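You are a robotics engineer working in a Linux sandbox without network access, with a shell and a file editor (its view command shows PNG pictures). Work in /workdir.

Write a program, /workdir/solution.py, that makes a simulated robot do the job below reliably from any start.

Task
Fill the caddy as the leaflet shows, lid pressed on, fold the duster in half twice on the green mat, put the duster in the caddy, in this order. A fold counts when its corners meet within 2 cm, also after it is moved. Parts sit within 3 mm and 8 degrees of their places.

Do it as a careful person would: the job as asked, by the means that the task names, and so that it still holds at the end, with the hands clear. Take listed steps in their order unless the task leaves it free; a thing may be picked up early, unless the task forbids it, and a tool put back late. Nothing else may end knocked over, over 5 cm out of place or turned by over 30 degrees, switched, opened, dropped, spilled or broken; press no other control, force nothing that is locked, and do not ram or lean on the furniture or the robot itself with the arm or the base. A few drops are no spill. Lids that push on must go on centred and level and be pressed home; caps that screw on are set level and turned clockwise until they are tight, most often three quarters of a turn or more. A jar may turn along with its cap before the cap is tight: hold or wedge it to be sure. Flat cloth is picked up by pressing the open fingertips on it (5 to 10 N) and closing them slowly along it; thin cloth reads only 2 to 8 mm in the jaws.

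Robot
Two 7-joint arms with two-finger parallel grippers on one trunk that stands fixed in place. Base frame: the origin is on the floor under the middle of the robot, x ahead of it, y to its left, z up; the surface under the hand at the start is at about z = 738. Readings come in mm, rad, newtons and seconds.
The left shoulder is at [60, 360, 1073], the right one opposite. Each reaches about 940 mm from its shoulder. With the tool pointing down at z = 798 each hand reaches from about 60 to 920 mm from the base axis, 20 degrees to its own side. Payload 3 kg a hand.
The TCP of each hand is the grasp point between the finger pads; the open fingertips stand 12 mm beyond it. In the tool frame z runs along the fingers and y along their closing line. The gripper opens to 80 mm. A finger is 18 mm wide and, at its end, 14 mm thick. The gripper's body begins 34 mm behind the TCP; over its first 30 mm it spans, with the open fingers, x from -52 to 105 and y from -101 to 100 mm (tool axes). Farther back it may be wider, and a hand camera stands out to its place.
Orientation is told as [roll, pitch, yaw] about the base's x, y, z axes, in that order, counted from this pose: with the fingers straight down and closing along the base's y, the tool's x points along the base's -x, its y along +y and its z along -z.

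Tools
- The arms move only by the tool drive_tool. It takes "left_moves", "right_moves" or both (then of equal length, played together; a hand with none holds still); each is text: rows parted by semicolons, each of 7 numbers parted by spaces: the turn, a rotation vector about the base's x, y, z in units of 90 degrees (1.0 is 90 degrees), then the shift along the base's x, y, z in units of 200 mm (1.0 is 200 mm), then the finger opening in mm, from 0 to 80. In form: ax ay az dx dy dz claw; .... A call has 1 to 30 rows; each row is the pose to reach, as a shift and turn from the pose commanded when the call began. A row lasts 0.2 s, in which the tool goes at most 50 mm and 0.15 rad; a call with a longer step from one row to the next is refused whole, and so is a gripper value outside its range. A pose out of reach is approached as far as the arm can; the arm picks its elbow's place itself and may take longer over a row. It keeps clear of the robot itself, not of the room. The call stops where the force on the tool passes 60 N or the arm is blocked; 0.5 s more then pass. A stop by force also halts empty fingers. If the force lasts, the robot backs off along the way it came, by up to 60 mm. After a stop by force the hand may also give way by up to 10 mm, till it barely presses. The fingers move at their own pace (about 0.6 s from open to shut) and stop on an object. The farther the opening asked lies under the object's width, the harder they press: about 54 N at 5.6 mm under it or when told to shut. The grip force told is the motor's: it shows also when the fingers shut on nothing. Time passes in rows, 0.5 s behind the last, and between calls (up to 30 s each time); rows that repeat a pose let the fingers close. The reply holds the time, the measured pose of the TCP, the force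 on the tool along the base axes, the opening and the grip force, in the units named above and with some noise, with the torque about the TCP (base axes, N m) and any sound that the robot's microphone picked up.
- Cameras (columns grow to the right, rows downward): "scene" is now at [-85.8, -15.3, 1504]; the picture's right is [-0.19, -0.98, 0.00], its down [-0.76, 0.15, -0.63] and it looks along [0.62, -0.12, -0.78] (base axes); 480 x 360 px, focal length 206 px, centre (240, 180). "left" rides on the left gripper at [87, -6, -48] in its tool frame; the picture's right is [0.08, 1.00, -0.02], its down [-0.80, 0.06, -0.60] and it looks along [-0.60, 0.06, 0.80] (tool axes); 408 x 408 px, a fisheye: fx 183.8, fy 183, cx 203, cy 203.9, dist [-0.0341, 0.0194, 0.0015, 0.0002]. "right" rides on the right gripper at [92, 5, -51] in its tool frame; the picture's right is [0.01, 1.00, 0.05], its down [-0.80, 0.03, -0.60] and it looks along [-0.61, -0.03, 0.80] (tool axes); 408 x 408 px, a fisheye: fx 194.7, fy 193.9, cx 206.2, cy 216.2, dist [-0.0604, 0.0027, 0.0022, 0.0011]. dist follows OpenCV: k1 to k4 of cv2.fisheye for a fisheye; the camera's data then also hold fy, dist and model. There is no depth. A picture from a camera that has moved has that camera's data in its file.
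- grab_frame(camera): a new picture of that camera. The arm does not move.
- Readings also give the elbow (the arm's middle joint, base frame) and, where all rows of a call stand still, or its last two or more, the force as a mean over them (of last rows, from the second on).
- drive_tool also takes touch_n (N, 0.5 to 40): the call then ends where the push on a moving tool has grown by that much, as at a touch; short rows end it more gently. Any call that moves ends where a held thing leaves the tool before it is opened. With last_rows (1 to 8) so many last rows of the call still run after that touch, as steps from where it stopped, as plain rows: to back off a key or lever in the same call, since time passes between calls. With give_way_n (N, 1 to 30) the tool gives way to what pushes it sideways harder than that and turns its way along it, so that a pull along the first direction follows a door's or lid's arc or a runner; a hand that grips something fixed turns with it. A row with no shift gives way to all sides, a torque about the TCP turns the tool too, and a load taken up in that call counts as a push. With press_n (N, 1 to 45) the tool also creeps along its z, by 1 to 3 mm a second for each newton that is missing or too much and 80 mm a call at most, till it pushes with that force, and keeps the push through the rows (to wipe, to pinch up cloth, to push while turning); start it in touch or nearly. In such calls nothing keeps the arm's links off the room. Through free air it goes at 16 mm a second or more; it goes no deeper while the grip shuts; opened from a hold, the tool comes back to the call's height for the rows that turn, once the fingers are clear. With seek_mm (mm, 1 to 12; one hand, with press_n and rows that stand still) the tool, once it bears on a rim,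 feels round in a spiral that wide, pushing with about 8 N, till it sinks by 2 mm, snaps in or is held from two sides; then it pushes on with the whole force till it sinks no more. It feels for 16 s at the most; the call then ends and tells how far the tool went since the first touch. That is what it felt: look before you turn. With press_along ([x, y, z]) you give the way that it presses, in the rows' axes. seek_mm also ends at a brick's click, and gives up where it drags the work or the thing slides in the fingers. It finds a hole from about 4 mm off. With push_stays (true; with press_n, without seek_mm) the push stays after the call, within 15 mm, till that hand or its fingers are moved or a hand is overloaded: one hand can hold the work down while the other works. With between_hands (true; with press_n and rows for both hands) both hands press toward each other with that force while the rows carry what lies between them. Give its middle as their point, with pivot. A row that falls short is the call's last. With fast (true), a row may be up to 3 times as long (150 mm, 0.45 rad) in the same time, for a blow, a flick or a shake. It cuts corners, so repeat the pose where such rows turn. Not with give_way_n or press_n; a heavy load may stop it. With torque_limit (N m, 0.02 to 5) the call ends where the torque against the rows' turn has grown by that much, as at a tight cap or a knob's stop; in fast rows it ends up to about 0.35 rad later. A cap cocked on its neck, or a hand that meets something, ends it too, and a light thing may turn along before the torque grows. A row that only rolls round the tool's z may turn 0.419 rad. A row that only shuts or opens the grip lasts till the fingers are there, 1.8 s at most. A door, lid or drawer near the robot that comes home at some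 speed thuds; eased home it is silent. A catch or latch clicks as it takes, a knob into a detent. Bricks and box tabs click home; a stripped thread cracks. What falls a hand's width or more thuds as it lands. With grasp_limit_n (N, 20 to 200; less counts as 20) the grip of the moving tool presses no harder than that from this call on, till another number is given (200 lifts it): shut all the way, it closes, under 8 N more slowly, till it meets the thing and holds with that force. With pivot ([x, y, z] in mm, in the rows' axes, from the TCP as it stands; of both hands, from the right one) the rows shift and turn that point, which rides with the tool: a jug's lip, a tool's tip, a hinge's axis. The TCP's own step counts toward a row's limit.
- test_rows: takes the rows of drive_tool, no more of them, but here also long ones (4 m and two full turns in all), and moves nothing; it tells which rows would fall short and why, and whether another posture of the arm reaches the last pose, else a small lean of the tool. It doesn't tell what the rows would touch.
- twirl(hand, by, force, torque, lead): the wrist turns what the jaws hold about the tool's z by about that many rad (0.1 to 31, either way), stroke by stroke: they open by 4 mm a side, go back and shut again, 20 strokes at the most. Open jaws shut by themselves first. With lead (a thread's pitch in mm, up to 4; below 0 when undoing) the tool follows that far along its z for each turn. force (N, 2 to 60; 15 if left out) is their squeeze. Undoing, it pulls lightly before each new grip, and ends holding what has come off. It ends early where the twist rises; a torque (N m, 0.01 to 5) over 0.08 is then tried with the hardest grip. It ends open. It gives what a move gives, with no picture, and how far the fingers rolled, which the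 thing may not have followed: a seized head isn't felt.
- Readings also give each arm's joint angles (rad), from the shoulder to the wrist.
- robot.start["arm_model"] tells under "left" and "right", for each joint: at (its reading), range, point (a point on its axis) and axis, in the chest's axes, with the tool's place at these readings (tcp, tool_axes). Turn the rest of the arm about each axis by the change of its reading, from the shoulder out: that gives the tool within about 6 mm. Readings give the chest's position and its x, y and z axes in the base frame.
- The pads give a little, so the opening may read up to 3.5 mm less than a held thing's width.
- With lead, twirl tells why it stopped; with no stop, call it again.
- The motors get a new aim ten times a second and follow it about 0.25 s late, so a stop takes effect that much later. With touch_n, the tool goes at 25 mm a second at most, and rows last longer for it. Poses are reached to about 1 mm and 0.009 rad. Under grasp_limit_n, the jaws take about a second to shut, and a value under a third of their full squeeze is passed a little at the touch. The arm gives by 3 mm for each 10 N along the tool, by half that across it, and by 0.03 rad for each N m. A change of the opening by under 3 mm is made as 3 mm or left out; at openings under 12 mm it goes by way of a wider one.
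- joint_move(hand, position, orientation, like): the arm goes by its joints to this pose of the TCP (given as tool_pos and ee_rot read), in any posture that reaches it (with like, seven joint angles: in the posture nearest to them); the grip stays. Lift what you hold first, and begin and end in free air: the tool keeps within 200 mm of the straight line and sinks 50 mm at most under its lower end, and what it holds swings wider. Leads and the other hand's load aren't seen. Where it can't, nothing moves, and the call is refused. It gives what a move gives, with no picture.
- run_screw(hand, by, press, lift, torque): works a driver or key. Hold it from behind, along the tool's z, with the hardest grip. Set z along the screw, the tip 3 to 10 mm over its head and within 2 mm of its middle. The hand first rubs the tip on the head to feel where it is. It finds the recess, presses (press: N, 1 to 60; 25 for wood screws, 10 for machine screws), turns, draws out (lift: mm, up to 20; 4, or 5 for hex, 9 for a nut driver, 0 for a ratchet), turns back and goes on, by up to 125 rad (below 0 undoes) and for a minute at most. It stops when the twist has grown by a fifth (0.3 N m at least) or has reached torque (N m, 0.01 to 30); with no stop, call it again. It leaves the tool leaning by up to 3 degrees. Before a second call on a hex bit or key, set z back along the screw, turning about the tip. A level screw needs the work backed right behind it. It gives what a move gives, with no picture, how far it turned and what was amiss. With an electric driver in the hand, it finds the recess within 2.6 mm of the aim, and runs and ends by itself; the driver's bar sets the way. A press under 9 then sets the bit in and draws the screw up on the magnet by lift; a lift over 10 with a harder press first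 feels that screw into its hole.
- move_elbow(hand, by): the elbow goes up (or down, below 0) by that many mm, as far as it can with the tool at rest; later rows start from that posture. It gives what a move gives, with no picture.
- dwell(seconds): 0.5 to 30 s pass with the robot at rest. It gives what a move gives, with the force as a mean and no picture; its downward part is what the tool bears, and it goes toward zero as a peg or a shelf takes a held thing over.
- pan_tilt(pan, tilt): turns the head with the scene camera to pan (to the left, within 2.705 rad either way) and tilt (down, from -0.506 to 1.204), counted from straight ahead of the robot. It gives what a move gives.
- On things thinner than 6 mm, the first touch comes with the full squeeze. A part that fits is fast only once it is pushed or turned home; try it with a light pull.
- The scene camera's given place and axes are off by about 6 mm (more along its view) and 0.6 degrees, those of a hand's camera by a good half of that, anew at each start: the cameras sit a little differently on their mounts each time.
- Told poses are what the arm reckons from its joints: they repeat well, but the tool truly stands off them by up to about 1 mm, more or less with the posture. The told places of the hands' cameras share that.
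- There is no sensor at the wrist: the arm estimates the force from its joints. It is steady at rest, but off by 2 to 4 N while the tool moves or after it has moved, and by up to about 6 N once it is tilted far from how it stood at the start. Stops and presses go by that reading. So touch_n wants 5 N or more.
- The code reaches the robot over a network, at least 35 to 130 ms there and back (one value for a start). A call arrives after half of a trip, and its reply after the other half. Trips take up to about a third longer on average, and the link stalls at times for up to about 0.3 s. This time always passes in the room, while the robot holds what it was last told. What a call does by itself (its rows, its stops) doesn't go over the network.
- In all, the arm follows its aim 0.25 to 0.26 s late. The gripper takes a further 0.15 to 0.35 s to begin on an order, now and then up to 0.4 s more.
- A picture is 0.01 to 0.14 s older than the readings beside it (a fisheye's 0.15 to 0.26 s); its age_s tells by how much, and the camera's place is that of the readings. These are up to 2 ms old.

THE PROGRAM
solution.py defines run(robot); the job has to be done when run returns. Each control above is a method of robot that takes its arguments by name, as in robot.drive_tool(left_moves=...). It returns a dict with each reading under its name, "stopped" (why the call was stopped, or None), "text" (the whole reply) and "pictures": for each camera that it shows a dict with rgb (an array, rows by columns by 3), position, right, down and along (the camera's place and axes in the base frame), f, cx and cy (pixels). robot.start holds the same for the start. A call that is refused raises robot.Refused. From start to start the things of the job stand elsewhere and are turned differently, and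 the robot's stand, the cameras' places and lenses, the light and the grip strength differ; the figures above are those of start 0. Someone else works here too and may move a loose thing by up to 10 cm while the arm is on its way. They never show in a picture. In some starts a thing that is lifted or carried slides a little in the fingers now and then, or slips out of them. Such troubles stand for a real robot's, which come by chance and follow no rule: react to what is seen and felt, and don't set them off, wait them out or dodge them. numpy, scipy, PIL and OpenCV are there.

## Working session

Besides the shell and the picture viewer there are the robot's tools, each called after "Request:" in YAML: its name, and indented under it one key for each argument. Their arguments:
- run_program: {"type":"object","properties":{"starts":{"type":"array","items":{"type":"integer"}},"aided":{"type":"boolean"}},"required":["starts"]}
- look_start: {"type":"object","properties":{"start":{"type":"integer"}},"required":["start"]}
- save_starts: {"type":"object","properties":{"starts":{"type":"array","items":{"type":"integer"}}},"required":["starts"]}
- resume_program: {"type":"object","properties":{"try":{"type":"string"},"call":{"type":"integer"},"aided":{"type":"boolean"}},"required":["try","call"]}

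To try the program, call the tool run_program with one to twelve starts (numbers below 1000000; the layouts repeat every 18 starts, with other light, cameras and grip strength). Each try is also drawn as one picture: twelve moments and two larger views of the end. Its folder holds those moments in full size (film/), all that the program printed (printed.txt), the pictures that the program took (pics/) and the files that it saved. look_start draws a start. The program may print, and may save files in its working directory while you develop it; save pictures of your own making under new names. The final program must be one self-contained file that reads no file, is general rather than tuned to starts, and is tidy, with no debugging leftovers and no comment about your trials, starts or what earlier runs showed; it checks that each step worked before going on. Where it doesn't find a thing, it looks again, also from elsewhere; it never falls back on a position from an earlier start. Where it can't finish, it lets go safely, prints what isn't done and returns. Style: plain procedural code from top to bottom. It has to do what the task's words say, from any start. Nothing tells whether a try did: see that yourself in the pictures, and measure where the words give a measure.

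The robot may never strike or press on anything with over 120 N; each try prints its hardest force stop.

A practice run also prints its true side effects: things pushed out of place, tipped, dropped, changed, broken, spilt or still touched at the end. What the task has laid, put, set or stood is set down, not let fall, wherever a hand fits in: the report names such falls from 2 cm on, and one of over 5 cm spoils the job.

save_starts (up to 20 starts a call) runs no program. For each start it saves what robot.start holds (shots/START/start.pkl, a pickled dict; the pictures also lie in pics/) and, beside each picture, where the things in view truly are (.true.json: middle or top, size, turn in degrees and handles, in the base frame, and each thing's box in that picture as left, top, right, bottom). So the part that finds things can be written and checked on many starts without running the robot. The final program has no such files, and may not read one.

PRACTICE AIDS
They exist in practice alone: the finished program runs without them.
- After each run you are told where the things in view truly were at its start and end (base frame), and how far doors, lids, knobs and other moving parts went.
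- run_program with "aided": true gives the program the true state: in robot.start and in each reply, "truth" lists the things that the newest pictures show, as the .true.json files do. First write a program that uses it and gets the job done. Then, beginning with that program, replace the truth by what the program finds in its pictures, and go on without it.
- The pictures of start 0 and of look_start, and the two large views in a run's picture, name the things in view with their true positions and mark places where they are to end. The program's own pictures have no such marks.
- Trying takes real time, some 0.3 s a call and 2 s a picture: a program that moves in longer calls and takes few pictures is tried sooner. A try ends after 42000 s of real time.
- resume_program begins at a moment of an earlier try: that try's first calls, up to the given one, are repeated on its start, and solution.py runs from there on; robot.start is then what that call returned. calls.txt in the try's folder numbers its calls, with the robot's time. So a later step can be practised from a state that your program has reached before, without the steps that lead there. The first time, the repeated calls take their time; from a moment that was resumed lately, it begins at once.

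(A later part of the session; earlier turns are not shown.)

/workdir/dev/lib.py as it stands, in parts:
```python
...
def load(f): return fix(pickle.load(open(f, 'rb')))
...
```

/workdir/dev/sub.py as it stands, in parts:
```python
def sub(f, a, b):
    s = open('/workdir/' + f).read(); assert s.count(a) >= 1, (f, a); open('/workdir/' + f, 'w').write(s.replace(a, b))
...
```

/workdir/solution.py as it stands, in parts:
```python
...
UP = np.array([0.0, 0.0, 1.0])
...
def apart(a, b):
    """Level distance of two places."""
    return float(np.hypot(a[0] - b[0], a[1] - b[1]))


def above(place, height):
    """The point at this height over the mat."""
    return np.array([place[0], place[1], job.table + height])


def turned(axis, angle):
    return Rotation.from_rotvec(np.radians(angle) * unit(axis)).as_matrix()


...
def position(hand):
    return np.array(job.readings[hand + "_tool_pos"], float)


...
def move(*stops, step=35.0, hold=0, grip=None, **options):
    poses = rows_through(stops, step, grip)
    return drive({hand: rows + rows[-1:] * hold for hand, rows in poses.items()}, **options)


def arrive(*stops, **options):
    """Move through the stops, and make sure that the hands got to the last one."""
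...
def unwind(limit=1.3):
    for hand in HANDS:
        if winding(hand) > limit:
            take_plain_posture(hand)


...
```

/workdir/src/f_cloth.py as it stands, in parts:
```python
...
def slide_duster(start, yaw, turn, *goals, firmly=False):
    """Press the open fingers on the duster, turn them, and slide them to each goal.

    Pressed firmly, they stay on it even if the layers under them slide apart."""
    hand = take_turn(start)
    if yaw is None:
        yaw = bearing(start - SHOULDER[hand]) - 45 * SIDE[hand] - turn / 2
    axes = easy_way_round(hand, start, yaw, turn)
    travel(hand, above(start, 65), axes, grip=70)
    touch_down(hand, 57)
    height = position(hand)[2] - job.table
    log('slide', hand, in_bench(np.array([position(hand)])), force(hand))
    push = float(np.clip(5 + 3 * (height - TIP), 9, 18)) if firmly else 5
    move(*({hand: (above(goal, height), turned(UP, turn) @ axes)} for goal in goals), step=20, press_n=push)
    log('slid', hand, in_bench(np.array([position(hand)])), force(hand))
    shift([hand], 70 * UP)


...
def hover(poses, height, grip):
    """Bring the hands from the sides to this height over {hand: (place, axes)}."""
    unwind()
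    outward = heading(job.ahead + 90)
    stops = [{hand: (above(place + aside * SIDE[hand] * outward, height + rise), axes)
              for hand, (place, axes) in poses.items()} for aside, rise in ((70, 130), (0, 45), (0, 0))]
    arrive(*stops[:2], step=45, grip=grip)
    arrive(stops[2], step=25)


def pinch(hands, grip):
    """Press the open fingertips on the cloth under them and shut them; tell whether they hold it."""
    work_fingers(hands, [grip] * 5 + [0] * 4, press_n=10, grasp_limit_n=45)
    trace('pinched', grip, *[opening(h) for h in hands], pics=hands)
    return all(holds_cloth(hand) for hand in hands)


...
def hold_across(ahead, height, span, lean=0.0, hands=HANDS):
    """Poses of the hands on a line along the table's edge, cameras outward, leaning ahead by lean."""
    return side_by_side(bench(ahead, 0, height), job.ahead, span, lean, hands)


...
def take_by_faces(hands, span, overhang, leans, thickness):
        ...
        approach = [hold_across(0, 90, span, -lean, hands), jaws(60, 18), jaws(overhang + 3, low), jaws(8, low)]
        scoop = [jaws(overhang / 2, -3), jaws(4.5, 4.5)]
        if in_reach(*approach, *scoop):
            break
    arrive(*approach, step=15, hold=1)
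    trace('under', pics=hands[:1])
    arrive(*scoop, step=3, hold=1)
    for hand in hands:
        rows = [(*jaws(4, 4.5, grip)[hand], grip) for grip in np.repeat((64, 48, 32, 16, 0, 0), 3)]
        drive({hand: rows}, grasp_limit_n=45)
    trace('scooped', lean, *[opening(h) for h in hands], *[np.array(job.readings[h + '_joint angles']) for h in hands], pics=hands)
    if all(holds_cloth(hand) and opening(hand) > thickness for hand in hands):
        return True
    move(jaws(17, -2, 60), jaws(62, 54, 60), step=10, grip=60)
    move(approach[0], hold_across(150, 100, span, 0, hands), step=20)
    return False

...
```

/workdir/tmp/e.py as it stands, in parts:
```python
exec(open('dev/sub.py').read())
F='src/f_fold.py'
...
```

Request:
run_program:
  starts: [3013,3016,3017,3023,3024,3025,3026,3027,3028,3029]
  aided: true

```text
start 3013: the program ran to its end; ended at 842 s after 509 calls; force stops 0; side effects: none; picture: runs/136_start3013/film.png
truly, at the start (base frame, mm): wax tin middle [528.0, 79.0, 754.0], turned 141.0 degrees; wax brush middle [574.0, 293.0, 744.0], turned 172.0 degrees; tin lid middle [811.0, 321.0, 740.0], turned 24.0 degrees; duster middle [414.0, 208.0, 752.0], its own corners [[457.0, 262.0, 736.0], [508.0, 205.0, 748.0], [330.0, 180.0, 736.0], [374.0, 290.0, 736.0]], 22% lying open; green mat top [635.0, -18.0, 735.0], turned -89.0 degrees; caddy top [571.0, -303.0, 741.0], turned -83.0 degrees; waxing caddy leaflet middle [806.0, -32.0, 860.0], turned -94.0 degrees; caddy middle [536.0, -307.0, 749.0], turned -83.0 degrees
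truly, at the end (base frame, mm): wax tin middle [426.0, -277.0, 766.0], turned 135.0 degrees; wax brush middle [437.0, -375.0, 798.0], turned -10.0 degrees; tin lid middle [426.0, -277.0, 784.0], turned 29.0 degrees; duster middle [572.0, -309.0, 747.0], its own corners [[508.0, -248.0, 752.0], [509.0, -249.0, 751.0], [503.0, -245.0, 750.0], [502.0, -245.0, 744.0]], 26% lying open; green mat top [635.0, -18.0, 735.0], turned -89.0 degrees; caddy top [571.0, -303.0, 741.0], turned -83.0 degrees; ladder rung middle [490.0, -554.0, 838.0], turned -89.0 degrees; ladder rung middle [432.0, -555.0, 838.0], turned -89.0 degrees; ladder rung middle [548.0, -553.0, 838.0], turned -89.0 degrees; caddy middle [536.0, -308.0, 749.0], turned -83.0 degrees; rung stand middle [490.0, -554.0, 749.0], turned 1.0 degrees

start 3016: the program ran to its end; ended at 1007 s after 569 calls; force stops 0; side effects: none; picture: runs/136_start3016/film.png
truly, at the start (base frame, mm): wax tin middle [824.0, 336.0, 772.0], turned -36.0 degrees; wax brush middle [622.0, 233.0, 760.0], turned 173.0 degrees; tin lid middle [799.0, 179.0, 756.0], turned -146.0 degrees; duster middle [461.0, 161.0, 769.0], its own corners [[516.0, 231.0, 751.0], [550.0, 148.0, 762.0], [403.0, 149.0, 751.0], [389.0, 234.0, 751.0]], 21% lying open; green mat top [692.0, -75.0, 751.0], turned -88.0 degrees; caddy top [613.0, -346.0, 757.0], turned -72.0 degrees; caddy middle [577.0, -357.0, 766.0], turned -72.0 degrees; waxing caddy leaflet middle [915.0, -120.0, 875.0], turned -88.0 degrees; ladder rung middle [622.0, -614.0, 853.0], turned -88.0 degrees; ladder rung middle [564.0, -616.0, 853.0], turned -88.0 degrees
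truly, at the end (base frame, mm): wax tin middle [456.0, -351.0, 784.0], turned -19.0 degrees; wax brush middle [488.0, -450.0, 818.0], turned -4.0 degrees; tin lid middle [456.0, -351.0, 804.0], turned -145.0 degrees; duster middle [616.0, -353.0, 760.0], its own corners [[537.0, -311.0, 763.0], [534.0, -306.0, 761.0], [536.0, -304.0, 759.0], [539.0, -305.0, 758.0]], 26% lying open; green mat top [692.0, -75.0, 751.0], turned -88.0 degrees; caddy top [614.0, -346.0, 757.0], turned -71.0 degrees; ladder rung middle [506.0, -618.0, 853.0], turned -88.0 degrees; ladder rung middle [564.0, -616.0, 853.0], turned -88.0 degrees; ladder rung middle [622.0, -614.0, 853.0], turned -88.0 degrees; caddy middle [578.0, -358.0, 766.0], turned -71.0 degrees; rung stand middle [564.0, -616.0, 765.0], turned 2.0 degrees

start 3017: the program ran to its end; ended at 795 s after 464 calls; force stops 0; side effects: none; picture: runs/136_start3017/film.png
truly, at the start (base frame, mm): wax tin middle [807.0, 125.0, 764.0], turned 43.0 degrees; wax brush middle [637.0, 148.0, 753.0], turned -3.0 degrees; tin lid middle [572.0, -24.0, 750.0], turned 38.0 degrees; duster middle [484.0, 120.0, 760.0], its own corners [[601.0, 132.0, 745.0], [566.0, 69.0, 758.0], [379.0, 121.0, 745.0], [454.0, 218.0, 745.0]], 26% lying open; green mat top [633.0, -169.0, 744.0], turned -102.0 degrees; caddy top [486.0, -431.0, 750.0], turned -108.0 degrees; caddy middle [453.0, -420.0, 759.0], turned -108.0 degrees; waxing caddy leaflet middle [795.0, -324.0, 878.0], turned -101.0 degrees; ladder rung middle [376.0, -662.0, 857.0], turned -102.0 degrees; ladder rung middle [438.0, -675.0, 857.0], turned -102.0 degrees
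truly, at the end (base frame, mm): wax tin middle [369.0, -347.0, 775.0], turned 39.0 degrees; wax brush middle [338.0, -438.0, 806.0], turned 148.0 degrees; tin lid middle [369.0, -347.0, 793.0], turned 33.0 degrees; duster middle [488.0, -433.0, 757.0], its own corners [[443.0, -352.0, 755.0], [439.0, -349.0, 754.0], [442.0, -356.0, 761.0], [450.0, -354.0, 761.0]], 26% lying open; green mat top [633.0, -169.0, 744.0], turned -102.0 degrees; caddy top [487.0, -432.0, 750.0], turned -108.0 degrees; caddy middle [454.0, -421.0, 759.0], turned -108.0 degrees; ladder rung middle [438.0, -675.0, 857.0], turned -102.0 degrees; ladder rung middle [376.0, -662.0, 857.0], turned -102.0 degrees; ladder rung middle [314.0, -648.0, 857.0], turned -102.0 degrees; rung stand middle [376.0, -662.0, 761.0], turned -12.0 degrees; waxing caddy leaflet middle [795.0, -324.0, 878.0], turned -101.0 degrees

start 3023: the program ran to its end; ended at 927 s after 553 calls; force stops 0; side effects: none; picture: runs/136_start3023/film.png
truly, at the start (base frame, mm): wax tin middle [659.0, 151.0, 763.0], turned -3.0 degrees; wax brush middle [672.0, 280.0, 753.0], turned 14.0 degrees; tin lid middle [737.0, 314.0, 749.0], turned -15.0 degrees; duster middle [529.0, 208.0, 762.0], its own corners [[579.0, 247.0, 745.0], [627.0, 206.0, 759.0], [449.0, 179.0, 745.0], [446.0, 217.0, 745.0]], 24% lying open; green mat top [760.0, -25.0, 744.0], turned -85.0 degrees; caddy top [681.0, -349.0, 750.0], turned -101.0 degrees; caddy middle [647.0, -342.0, 758.0], turned -101.0 degrees; waxing caddy leaflet middle [960.0, 9.0, 880.0], turned -87.0 degrees
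truly, at the end (base frame, mm): wax tin middle [558.0, -281.0, 774.0], turned -2.0 degrees; wax brush middle [538.0, -372.0, 805.0], turned 18.0 degrees; tin lid middle [558.0, -281.0, 792.0], turned -27.0 degrees; duster middle [677.0, -349.0, 755.0], its own corners [[628.0, -275.0, 760.0], [631.0, -270.0, 758.0], [626.0, -269.0, 756.0], [624.0, -266.0, 754.0]], 27% lying open; green mat top [760.0, -25.0, 744.0], turned -85.0 degrees; caddy top [682.0, -350.0, 750.0], turned -102.0 degrees; ladder rung middle [599.0, -575.0, 843.0], turned -85.0 degrees; ladder rung middle [654.0, -570.0, 843.0], turned -85.0 degrees; ladder rung middle [710.0, -566.0, 843.0], turned -85.0 degrees; caddy middle [649.0, -343.0, 758.0], turned -102.0 degrees; rung stand middle [654.0, -570.0, 758.0], turned 5.0 degrees
Attempt 1 to close tin failed: stopped in row 5 (left hand): the held thing left the tool; the commanded pose is now the measured one.

start 3024: the program ran to its end; ended at 958 s after 561 calls; force stops 0; side effects: none; picture: runs/136_start3024/film.png
truly, at the start (base frame, mm): wax tin middle [774.0, 75.0, 757.0], turned 113.0 degrees; wax brush middle [653.0, 184.0, 747.0], turned 169.0 degrees; tin lid middle [744.0, 258.0, 743.0], turned 63.0 degrees; duster middle [500.0, 203.0, 754.0], its own corners [[593.0, 241.0, 739.0], [589.0, 159.0, 752.0], [394.0, 193.0, 738.0], [473.0, 301.0, 738.0]], 27% lying open; green mat top [699.0, -129.0, 738.0], turned -92.0 degrees; caddy top [583.0, -429.0, 743.0], turned -85.0 degrees; waxing caddy leaflet middle [848.0, -241.0, 865.0], turned -85.0 degrees; caddy middle [548.0, -432.0, 752.0], turned -85.0 degrees
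truly, at the end (base frame, mm): wax tin middle [439.0, -397.0, 769.0], turned 115.0 degrees; wax brush middle [447.0, -495.0, 800.0], turned 14.0 degrees; tin lid middle [439.0, -397.0, 787.0], turned 65.0 degrees; duster middle [583.0, -430.0, 748.0], its own corners [[516.0, -374.0, 751.0], [513.0, -370.0, 749.0], [513.0, -371.0, 746.0], [508.0, -367.0, 744.0]], 26% lying open; green mat top [699.0, -129.0, 738.0], turned -92.0 degrees; caddy top [582.0, -429.0, 743.0], turned -85.0 degrees; ladder rung middle [466.0, -655.0, 848.0], turned -92.0 degrees; ladder rung middle [529.0, -657.0, 848.0], turned -92.0 degrees; caddy middle [547.0, -432.0, 752.0], turned -85.0 degrees; ladder rung middle [591.0, -660.0, 848.0], turned -92.0 degrees; rung stand middle [529.0, -657.0, 753.0], turned -2.0 degrees
Attempt 1 to fold again failed: the second fold went wrong.

start 3025: the program ran to its end; ended at 786 s after 479 calls; force stops 0; side effects: none; picture: runs/136_start3025/film.png
truly, at the start (base frame, mm): wax tin middle [677.0, 107.0, 757.0], turned 119.0 degrees; wax brush middle [596.0, 255.0, 746.0], turned 179.0 degrees; tin lid middle [503.0, 366.0, 743.0], turned -170.0 degrees; duster middle [439.0, 126.0, 755.0], its own corners [[479.0, 187.0, 738.0], [534.0, 129.0, 741.0], [382.0, 115.0, 738.0], [344.0, 155.0, 738.0]], 24% lying open; green mat top [699.0, -45.0, 737.0], turned -82.0 degrees; caddy top [637.0, -374.0, 743.0], turned -86.0 degrees; caddy middle [603.0, -376.0, 752.0], turned -86.0 degrees; ladder rung middle [571.0, -604.0, 840.0], turned -82.0 degrees; ladder rung middle [629.0, -596.0, 840.0], turned -82.0 degrees; ladder rung middle [686.0, -587.0, 840.0], turned -82.0 degrees
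truly, at the end (base frame, mm): wax tin middle [496.0, -346.0, 768.0], turned 124.0 degrees; wax brush middle [506.0, -441.0, 799.0], turned 38.0 degrees; tin lid middle [496.0, -346.0, 786.0], turned -169.0 degrees; duster middle [640.0, -379.0, 747.0], its own corners [[570.0, -313.0, 745.0], [568.0, -317.0, 744.0], [569.0, -324.0, 751.0], [569.0, -321.0, 748.0]], 26% lying open; green mat top [699.0, -45.0, 737.0], turned -82.0 degrees; caddy top [639.0, -373.0, 743.0], turned -84.0 degrees; ladder rung middle [571.0, -604.0, 840.0], turned -82.0 degrees; ladder rung middle [629.0, -596.0, 840.0], turned -82.0 degrees; caddy middle [605.0, -377.0, 752.0], turned -84.0 degrees; ladder rung middle [686.0, -587.0, 840.0], turned -82.0 degrees; rung stand middle [629.0, -596.0, 752.0], turned 8.0 degrees

start 3026: the program ran to its end; ended at 878 s after 527 calls; force stops 0; side effects: none; picture: runs/136_start3026/film.png
truly, at the start (base frame, mm): wax tin middle [842.0, 411.0, 758.0], turned -158.0 degrees; wax brush middle [590.0, 329.0, 747.0], turned -174.0 degrees; tin lid middle [625.0, 63.0, 744.0], turned 73.0 degrees; duster middle [459.0, 223.0, 757.0], its own corners [[517.0, 317.0, 741.0], [543.0, 257.0, 745.0], [449.0, 238.0, 789.0], [349.0, 249.0, 739.0]], 22% lying open; green mat top [725.0, 42.0, 738.0], turned -75.0 degrees; caddy top [698.0, -294.0, 744.0], turned -78.0 degrees; caddy middle [664.0, -301.0, 753.0], turned -78.0 degrees; waxing caddy leaflet middle [941.0, 88.0, 880.0], turned -75.0 degrees; ladder rung middle [773.0, -498.0, 842.0], turned -75.0 degrees; ladder rung middle [716.0, -513.0, 842.0], turned -75.0 degrees
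truly, at the end (base frame, mm): wax tin middle [557.0, -281.0, 769.0], turned -149.0 degrees; wax brush middle [577.0, -375.0, 800.0], turned 47.0 degrees; tin lid middle [557.0, -281.0, 787.0], turned 78.0 degrees; duster middle [703.0, -298.0, 748.0], its own corners [[627.0, -250.0, 750.0], [626.0, -247.0, 748.0], [627.0, -242.0, 747.0], [628.0, -244.0, 745.0]], 25% lying open; green mat top [725.0, 42.0, 738.0], turned -75.0 degrees; caddy top [702.0, -294.0, 744.0], turned -78.0 degrees; ladder rung middle [659.0, -528.0, 842.0], turned -75.0 degrees; ladder rung middle [716.0, -513.0, 842.0], turned -75.0 degrees; ladder rung middle [773.0, -498.0, 842.0], turned -75.0 degrees; caddy middle [668.0, -302.0, 753.0], turned -78.0 degrees; rung stand middle [716.0, -513.0, 753.0], turned 15.0 degrees

start 3027: the program ran to its end; ended at 915 s after 519 calls; force stops 0; side effects: none; picture: runs/136_start3027/film.png
truly, at the start (base frame, mm): wax tin middle [849.0, 59.0, 763.0], turned 62.0 degrees; wax brush middle [763.0, 132.0, 752.0], turned 160.0 degrees; tin lid middle [697.0, -115.0, 748.0], turned 44.0 degrees; duster middle [610.0, 118.0, 758.0], its own corners [[712.0, 151.0, 743.0], [697.0, 80.0, 765.0], [496.0, 85.0, 743.0], [575.0, 209.0, 743.0]], 26% lying open; green mat top [758.0, -185.0, 742.0], turned -101.0 degrees; caddy top [640.0, -460.0, 748.0], turned -103.0 degrees; caddy middle [603.0, -451.0, 758.0], turned -103.0 degrees; ladder rung middle [448.0, -668.0, 839.0], turned -101.0 degrees
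truly, at the end (base frame, mm): wax tin middle [505.0, -379.0, 776.0], turned 104.0 degrees; wax brush middle [480.0, -483.0, 810.0], turned 33.0 degrees; tin lid middle [505.0, -379.0, 796.0], turned 51.0 degrees; duster middle [645.0, -469.0, 752.0], its own corners [[600.0, -390.0, 755.0], [601.0, -390.0, 753.0], [597.0, -385.0, 751.0], [596.0, -386.0, 749.0]], 26% lying open; green mat top [758.0, -185.0, 742.0], turned -101.0 degrees; caddy top [645.0, -461.0, 748.0], turned -104.0 degrees; ladder rung middle [448.0, -668.0, 839.0], turned -101.0 degrees; caddy middle [607.0, -452.0, 758.0], turned -104.0 degrees; ladder rung middle [561.0, -687.0, 847.0], turned -72.0 degrees; ladder rung middle [504.0, -706.0, 847.0], turned -72.0 degrees
Attempt 1 to close tin failed: the fingers met something on their way down.

start 3028: the program ran to its end; ended at 1042 s after 582 calls; force stops 1, the hardest at 60 N; side effects: none; picture: runs/136_start3028/film.png
truly, at the start (base frame, mm): wax tin middle [678.0, -187.0, 757.0], turned 179.0 degrees; wax brush middle [609.0, 47.0, 746.0], turned 157.0 degrees; tin lid middle [693.0, -3.0, 742.0], turned -31.0 degrees; duster middle [422.0, -33.0, 752.0], its own corners [[473.0, 18.0, 737.0], [527.0, -35.0, 750.0], [360.0, -32.0, 737.0], [348.0, 37.0, 737.0]], 25% lying open; green mat top [592.0, -269.0, 736.0], turned -104.0 degrees; caddy top [427.0, -528.0, 742.0], turned -84.0 degrees; caddy middle [389.0, -532.0, 752.0], turned -84.0 degrees; ladder rung middle [375.0, -767.0, 836.0], turned -104.0 degrees; ladder rung middle [320.0, -753.0, 836.0], turned -104.0 degrees; ladder rung middle [265.0, -740.0, 836.0], turned -104.0 degrees; waxing caddy leaflet middle [817.0, -337.0,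 863.0], turned -104.0 degrees
truly, at the end (base frame, mm): wax tin middle [272.0, -499.0, 770.0], turned -176.0 degrees; wax brush middle [283.0, -603.0, 803.0], turned -123.0 degrees; tin lid middle [272.0, -499.0, 789.0], turned -54.0 degrees; duster middle [430.0, -534.0, 745.0], its own corners [[359.0, -478.0, 748.0], [358.0, -473.0, 746.0], [360.0, -471.0, 745.0], [359.0, -473.0, 743.0]], 26% lying open; green mat top [592.0, -269.0, 736.0], turned -104.0 degrees; caddy top [427.0, -529.0, 742.0], turned -84.0 degrees; caddy middle [389.0, -533.0, 752.0], turned -84.0 degrees

start 3029: the program ran to its end; ended at 837 s after 472 calls; force stops 0; side effects: none; picture: runs/136_start3029/film.png
truly, at the start (base frame, mm): wax tin middle [673.0, 106.0, 755.0], turned 174.0 degrees; wax brush middle [559.0, 245.0, 743.0], turned -154.0 degrees; tin lid middle [783.0, 326.0, 740.0], turned 39.0 degrees; duster middle [474.0, 113.0, 750.0], its own corners [[538.0, 211.0, 735.0], [567.0, 152.0, 756.0], [413.0, 39.0, 735.0], [387.0, 166.0, 735.0]], 26% lying open; green mat top [782.0, 21.0, 734.0], turned -56.0 degrees; caddy top [898.0, -287.0, 740.0], turned -54.0 degrees; caddy middle [868.0, -309.0, 749.0], turned -54.0 degrees
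truly, at the end (base frame, mm): wax tin middle [752.0, -337.0, 767.0], turned -167.0 degrees; wax brush middle [813.0, -422.0, 800.0], turned 65.0 degrees; tin lid middle [752.0, -337.0, 786.0], turned 124.0 degrees; duster middle [894.0, -283.0, 746.0], its own corners [[903.0, -195.0, 750.0], [908.0, -193.0, 748.0], [908.0, -186.0, 742.0], [911.0, -186.0, 741.0]], 25% lying open; green mat top [782.0, 21.0, 734.0], turned -56.0 degrees; caddy top [900.0, -287.0, 740.0], turned -54.0 degrees
```

```bash
cd /workdir && python dev/summ.py 136 | sed -E 's/ (sk[0-9]+\([0-9]+\)|t|\.[0-9]+|way[^ ]*|c[0-9.]+)\b//g; s/ sk[0-9]+\([0-9]+\)//g; s/stopped in //g' | cut -c1-420; grep -B3 -A3 "STOP" runs/136_start3028/log.txt | cut -c1-200; grep -E "strip|under|scooped" runs/136_start3024/log.txt | cut -c1-200
```

```text
3013: FILLED@218/316s SHORT SHORT p(44 2.2 2.2) ONCE@369:[5,16] strip[6,17] SHORT SHORT sc(29 2.5 2.5)=[2,17] TWICE@438:10/6 READY@476:9/6 SHORT SHORT SHORT SHORT FELL sc(29 4.3)=7 l(4.1) STOWED@507:11/8 DONE
3016: <STOP@147 work_fingers<fit_in<put_round row 3 (right hand):> FILLED@218/318s p(44 2.2 2.2) ONCE@444:[5,6] strip[4,6] sc(35 2.6 2.6)=[1,6] TWICE@506:11/10 READY@544:11/11 sc(42 4.4)=15 l(4.1) STOWED@567:8/7 DONE
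3017: <STOP@141 work_fingers<fit_in<put_round row 3 (right hand):> FILLED@212/300s p(44 2.6 2.6) ONCE@339:[1,4] strip[2,6] sc(35 2.9 2.6)=[2,3] TWICE@399:6/4 READY@437:5/4 sc(42 7.7)=8 l(4.5) STOWED@462:14/11 DONE
3023: <STOP@134 arrive<travel<travel_to_best row 5 (left hand):> <SETBACK@134 close_tin row 5 (left hand): the held thing left > FILLED@263/369s p(44 2.9 2.2) ONCE@425:[1,3] strip[2,3] sc(35 2.6 2.6)=[3,4] TWICE@490:6/4 READY@528:6/5 sc(42 6.8)=9 l(4.4) STOWED@551:12/11 DONE
3024: <STOP@156 work_fingers<fit_in<put_round row 3 (right hand):> FILLED@227/343s p(44 2.4 2.4) ONCE@367:[2,2] strip[2,3] SHORT SHORT FELL sc(29 63.9 2.7)=[2,3] FELL FELL FELL TWICE@431:290/291 <SETBACK@431 fold_again the second fold went wrong> strip[2,3] sc(35 2.7 2.7)=[2,2] TWICE@497:6/2 READY@535:6/3 sc(42 4.4)=4 l(4.1) STOWED@559:13/10 DONE
3025: FILLED@219/317s p(44 2.5 2.5) ONCE@354:[6,6] strip[6,6] sc(35 3.2 2.7)=[2,5] TWICE@416:9/9 READY@454:10/9 sc(42 4.8)=8 l(4.5) STOWED@477:13/11 DONE
3026: FILLED@206/293s p(44 2.4 2.4) ONCE@402:[4,5] strip[5,5] sc(35 2.8 2.4)=[2,5] TWICE@464:9/8 READY@502:11/9 sc(42 4.0)=14 l(4) STOWED@525:9/8 DONE
3027: <SETBACK@128 close_tin the fingers met something on their down> <STOP@166 work_fingers<fit_in<put_round row 3 (right hand):> FILLED@236/325s FELL p(44 2.3 2.3) ONCE@393:[5,7] strip[5,7] sc(35 3.0 3.0)=[2,5] FELL TWICE@455:5/5 READY@493:5/4 sc(42 4.4)=8 l(4.4) STOWED@517:8/7 DONE
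3028: <STOP@15 touch_down<feel_table<find_caddy row 15 (right ha> <STOP@137 work_fingers<fit_in<put_round row 3 (right hand):> FILLED@209/300s p(44 2.8 2.3) ONCE@456:[4,4] strip[4,5] sc(35 2.8 2.6)=[2,4] TWICE@516:7/6 READY@554:7/6 SHORT sc(39 4.2)=12 l(4.2) STOWED@580:8/7 DONE
3029: FILLED@218/339s p(44 2.3 2.3) ONCE@338:[4,7] strip[5,7] sc(35 2.8 2.8)=[3,8] FELL FELL TWICE@401:10/8 READY@439:9/6 sc(42 6.7)=6 l(4.2) PUT@463:15/12 STOWED@470:15/12 DONE
[15 19] STOP touch_down<feel_table<find_caddy stopped in row 15 (right hand): the force on the tool passed its limit at 60 N (the readings are from after th
[46 55] calib 9 [-4.3,1.4,6.2] [-0.1,-0.,-0.1] 1.04
[69 82] tin seen False False
[82 106] width tin 53.80 53.80
--
[98 123] wound right [1.4,1.3,-1.8,2.7,1.1,1.5,-1.1]
[134 182] width lid 57.10 57.10
[136 185] touched [-1.3,-0.5,7.5] [3.4,0.8,-1.5]
[137 185] STOP work_fingers<fit_in<put_round stopped in row 3 (right hand): it sank and bears again, or is held from two sides; the commanded pose is now t
[137 185] SOUND work_fingers<fit_in<put_round {'heard': 'snap'}
[137 187] sought [-0.8,-0.2,0.6]
[138 188] pressed [-0.5,-0.3,0.5] [2.7,1.1,3.7] 57.10
[395 654] strip [[321,70,12],[31,65,10],[36,-80,6],[324,-73,7]] | [[29,63,1],[31,63,3],[321,70,2],[321,71,0]] 0.50 [3,2,290,292,292,290]
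[412 688] under | [[-25,70,-4],[-24,71,-2],[269,70,2],[270,71,0]] 0.50 [2,2,292,294,293,293]
[417 697] scooped 29 63.90 2.70 [-0.7,0.9,1.1,2.6,-2.4,0.8,0.7] [2.4,1.1,-1.,2.5,2.3,0.4,-2.1] | [[-9,69,27],[-8,70,29],[265,68,2],[266,69,0]] 0.49 [3,2,274,277,275,275]
[463 777] strip [[320,66,12],[31,66,10],[31,-77,6],[320,-79,6]] | [[29,63,3],[31,65,3],[320,65,2],[320,66,0]] 0.48 [3,2,289,291,291,289]
[474 804] under | [[-24,69,-1],[-22,71,0],[270,68,2],[271,68,0]] 0.50 [3,2,291,294,293,292]
[479 816] scooped 35 2.70 2.70 [-0.4,0.8,1.,2.7,-2.5,0.9,1.] [-0.3,0.8,1.,2.6,-2.3,1.,1.] | [[-14,68,23],[-15,69,25],[259,64,2],[259,65,0]] 0.47 [2,2,275,274,274,275]
[545 921] under | [[-30,-1,2],[-32,-1,-1],[-29,-1,-5],[-28,-1,-10]] 0.26 [4,5,5,12,7,10]
[548 930] scooped 42 4.40 [0.1,0.8,0.9,2.4,-2.,1.2,1.] | [[-21,-2,28],[-22,-1,28],[-20,-1,24],[-21,-2,24]] 0.25 [1,1,4,4,4,4]
```

```bash
cd /workdir && python - <<'E'
import pickle,glob
for d in sorted(glob.glob('runs/136_start*')+glob.glob('runs/133_start*')):
    for f in glob.glob(d+'/snap*filled.pkl'):
        p=pickle.load(open(f,'rb')); T=p['truth']; T=T['things'] if isinstance(T,dict) else T
        m=[t for t in T if t['name']=='green mat']
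        print(d[5:8]+d[-5:], m and round(p['table']-m[0]['top'][2],1), p['state']['camera_error']['right'][2].round(1), end=' | ')
E
echo; grep -h FELL runs/136_start30{13,27,29}/log.txt | sed -E 's/\] [a-z ]*(arm can:)? ?(ro)?w? /] /; s/right_tool_pos.*//' | cut -c1-215
```

```text
133t3012 0.5 -1.9 | 133t3013 0.1 3.0 | 133t3014 0.4 2.1 | 133t3015 0.5 -1.7 | 133t3017 0.7 -0.5 | 133t3018 -0.2 3.3 | 133t3019 0.6 -1.2 | 133t3020 0.1 0.7 | 133t3021 0.0 2.6 | 133t3022 0.1 -4.7 | 133t3023 0.4 2.5 | 136t3013 0.0 3.3 | 136t3016 0.2 0.7 | 136t3017 0.8 -1.2 | 136t3023 0.3 2.8 | 136t3024 0.1 -3.3 | 136t3025 0.6 -0.9 | 136t3026 0.8 -5.4 | 136t3027 -0.1 5.8 | 136t3028 0.7 6.2 | 136t3029 -0.3 -5.6 | 
[492 801] FELL arrive<take_by_faces<lift_by_corners [-0.,-0.4,-0.3,2.4,-0.1,1.1,-0.3] [-0.,1.1,1.2,2.4,-1.9,1.3,0.8] can: row 18 (row 18: the arm would meet the robot's body; short by 11.0 mm and 0.0 rad) right join
[270 384] FELL slide_duster<drape<open_out [0.1,-0.4,-0.4,2.3,-0.2,1.2,-0.2] [0.4,1.5,0.5,0.5,-0.5,1.2,-2.3] 28 (row 28: the arm is stretched; short by 10.0 mm and 0.0 rad) right joints allow a turn about the tool's
[448 774] FELL lift_hands<take_plain_posture<unwind [-2.4,0.6,2.2,2.3,-0.5,1.3,0.] [0.1,1.1,1.,0.5,-0.7,1.6,-0.8] 8 (row 8: the arm is stretched; short by 18.0 mm and 0.0 rad) right joints allow a turn about the too
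[392 683] FELL lift_hands<take_plain_posture<unwind [-2.3,0.8,2.1,2.3,-0.7,1.4,0.2] [0.4,1.2,1.,0.4,-0.7,1.6,-1.4] 7 (row 7: the arm is stretched; short by 32.0 mm and 0.0 rad) right joints allow a turn about the to
[393 685] FELL lift_hands<take_plain_posture<unwind [-2.3,0.8,2.1,2.3,-0.7,1.4,0.2] [0.4,1.2,1.,0.5,-0.7,1.6,-1.4] 1 (row 1: the arm is stretched; short by 23.0 mm and 0.0 rad) right joints allow a turn about the to
```

```bash
cd /workdir && python - <<'E'
exec(open('dev/sub.py').read())
sub('src/f_cloth.py','''    unwind()
    arrive(hold_across(250, 200''','''    unwind(0.8)
    arrive(hold_across(250, 200''')
sub('src/f_cloth.py','(64, 48, 32, 16, 0, 0), 3)','(64, 48, 32, 16, 0, 0, 0), 3)')
sub('src/f_cloth.py','[grip] * 5 + [0] * 4','[grip] * 5 + [0] * 6')
sub('src/f_cloth.py','''    move(*({hand: (above(goal, height), turned(UP, turn) @ axes)} for goal in goals), step=20, press_n=push)
''','''    stops = [{hand: (above(goal, height), turned(UP, turn) @ axes)} for goal in goals]
    move(*stops, step=20, press_n=push)
    if apart(position(hand), goals[-1]) > 40:  # cut short, perhaps with the duster hanging over the edge
        move(stops[-1], step=20, press_n=push)
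''')
E
python dev/final.py && cp solution.py dev/solution_137.py && rm -rf dev/src_137 && cp -r src dev/src_137 && wc -l solution.py && grep -nE "log\(|trace\(|DEV|snap" solution.py
```

```text
undefined set() unused set()
1635 lines; over 120: 0 max 120
1634 solution.py
237:    shade = np.log(cv2.GaussianBlur(picture["rgb"].astype(np.float32), (0, 0), 0.7) + 8)
317:    view = cv2.GaussianBlur(np.log(sample(picture, grid) + 12), (0, 0), max(0.75 / cell, 0.6))
1072:        shade = np.median(np.log(sample(picture, grid) + 8), axis=1)
```

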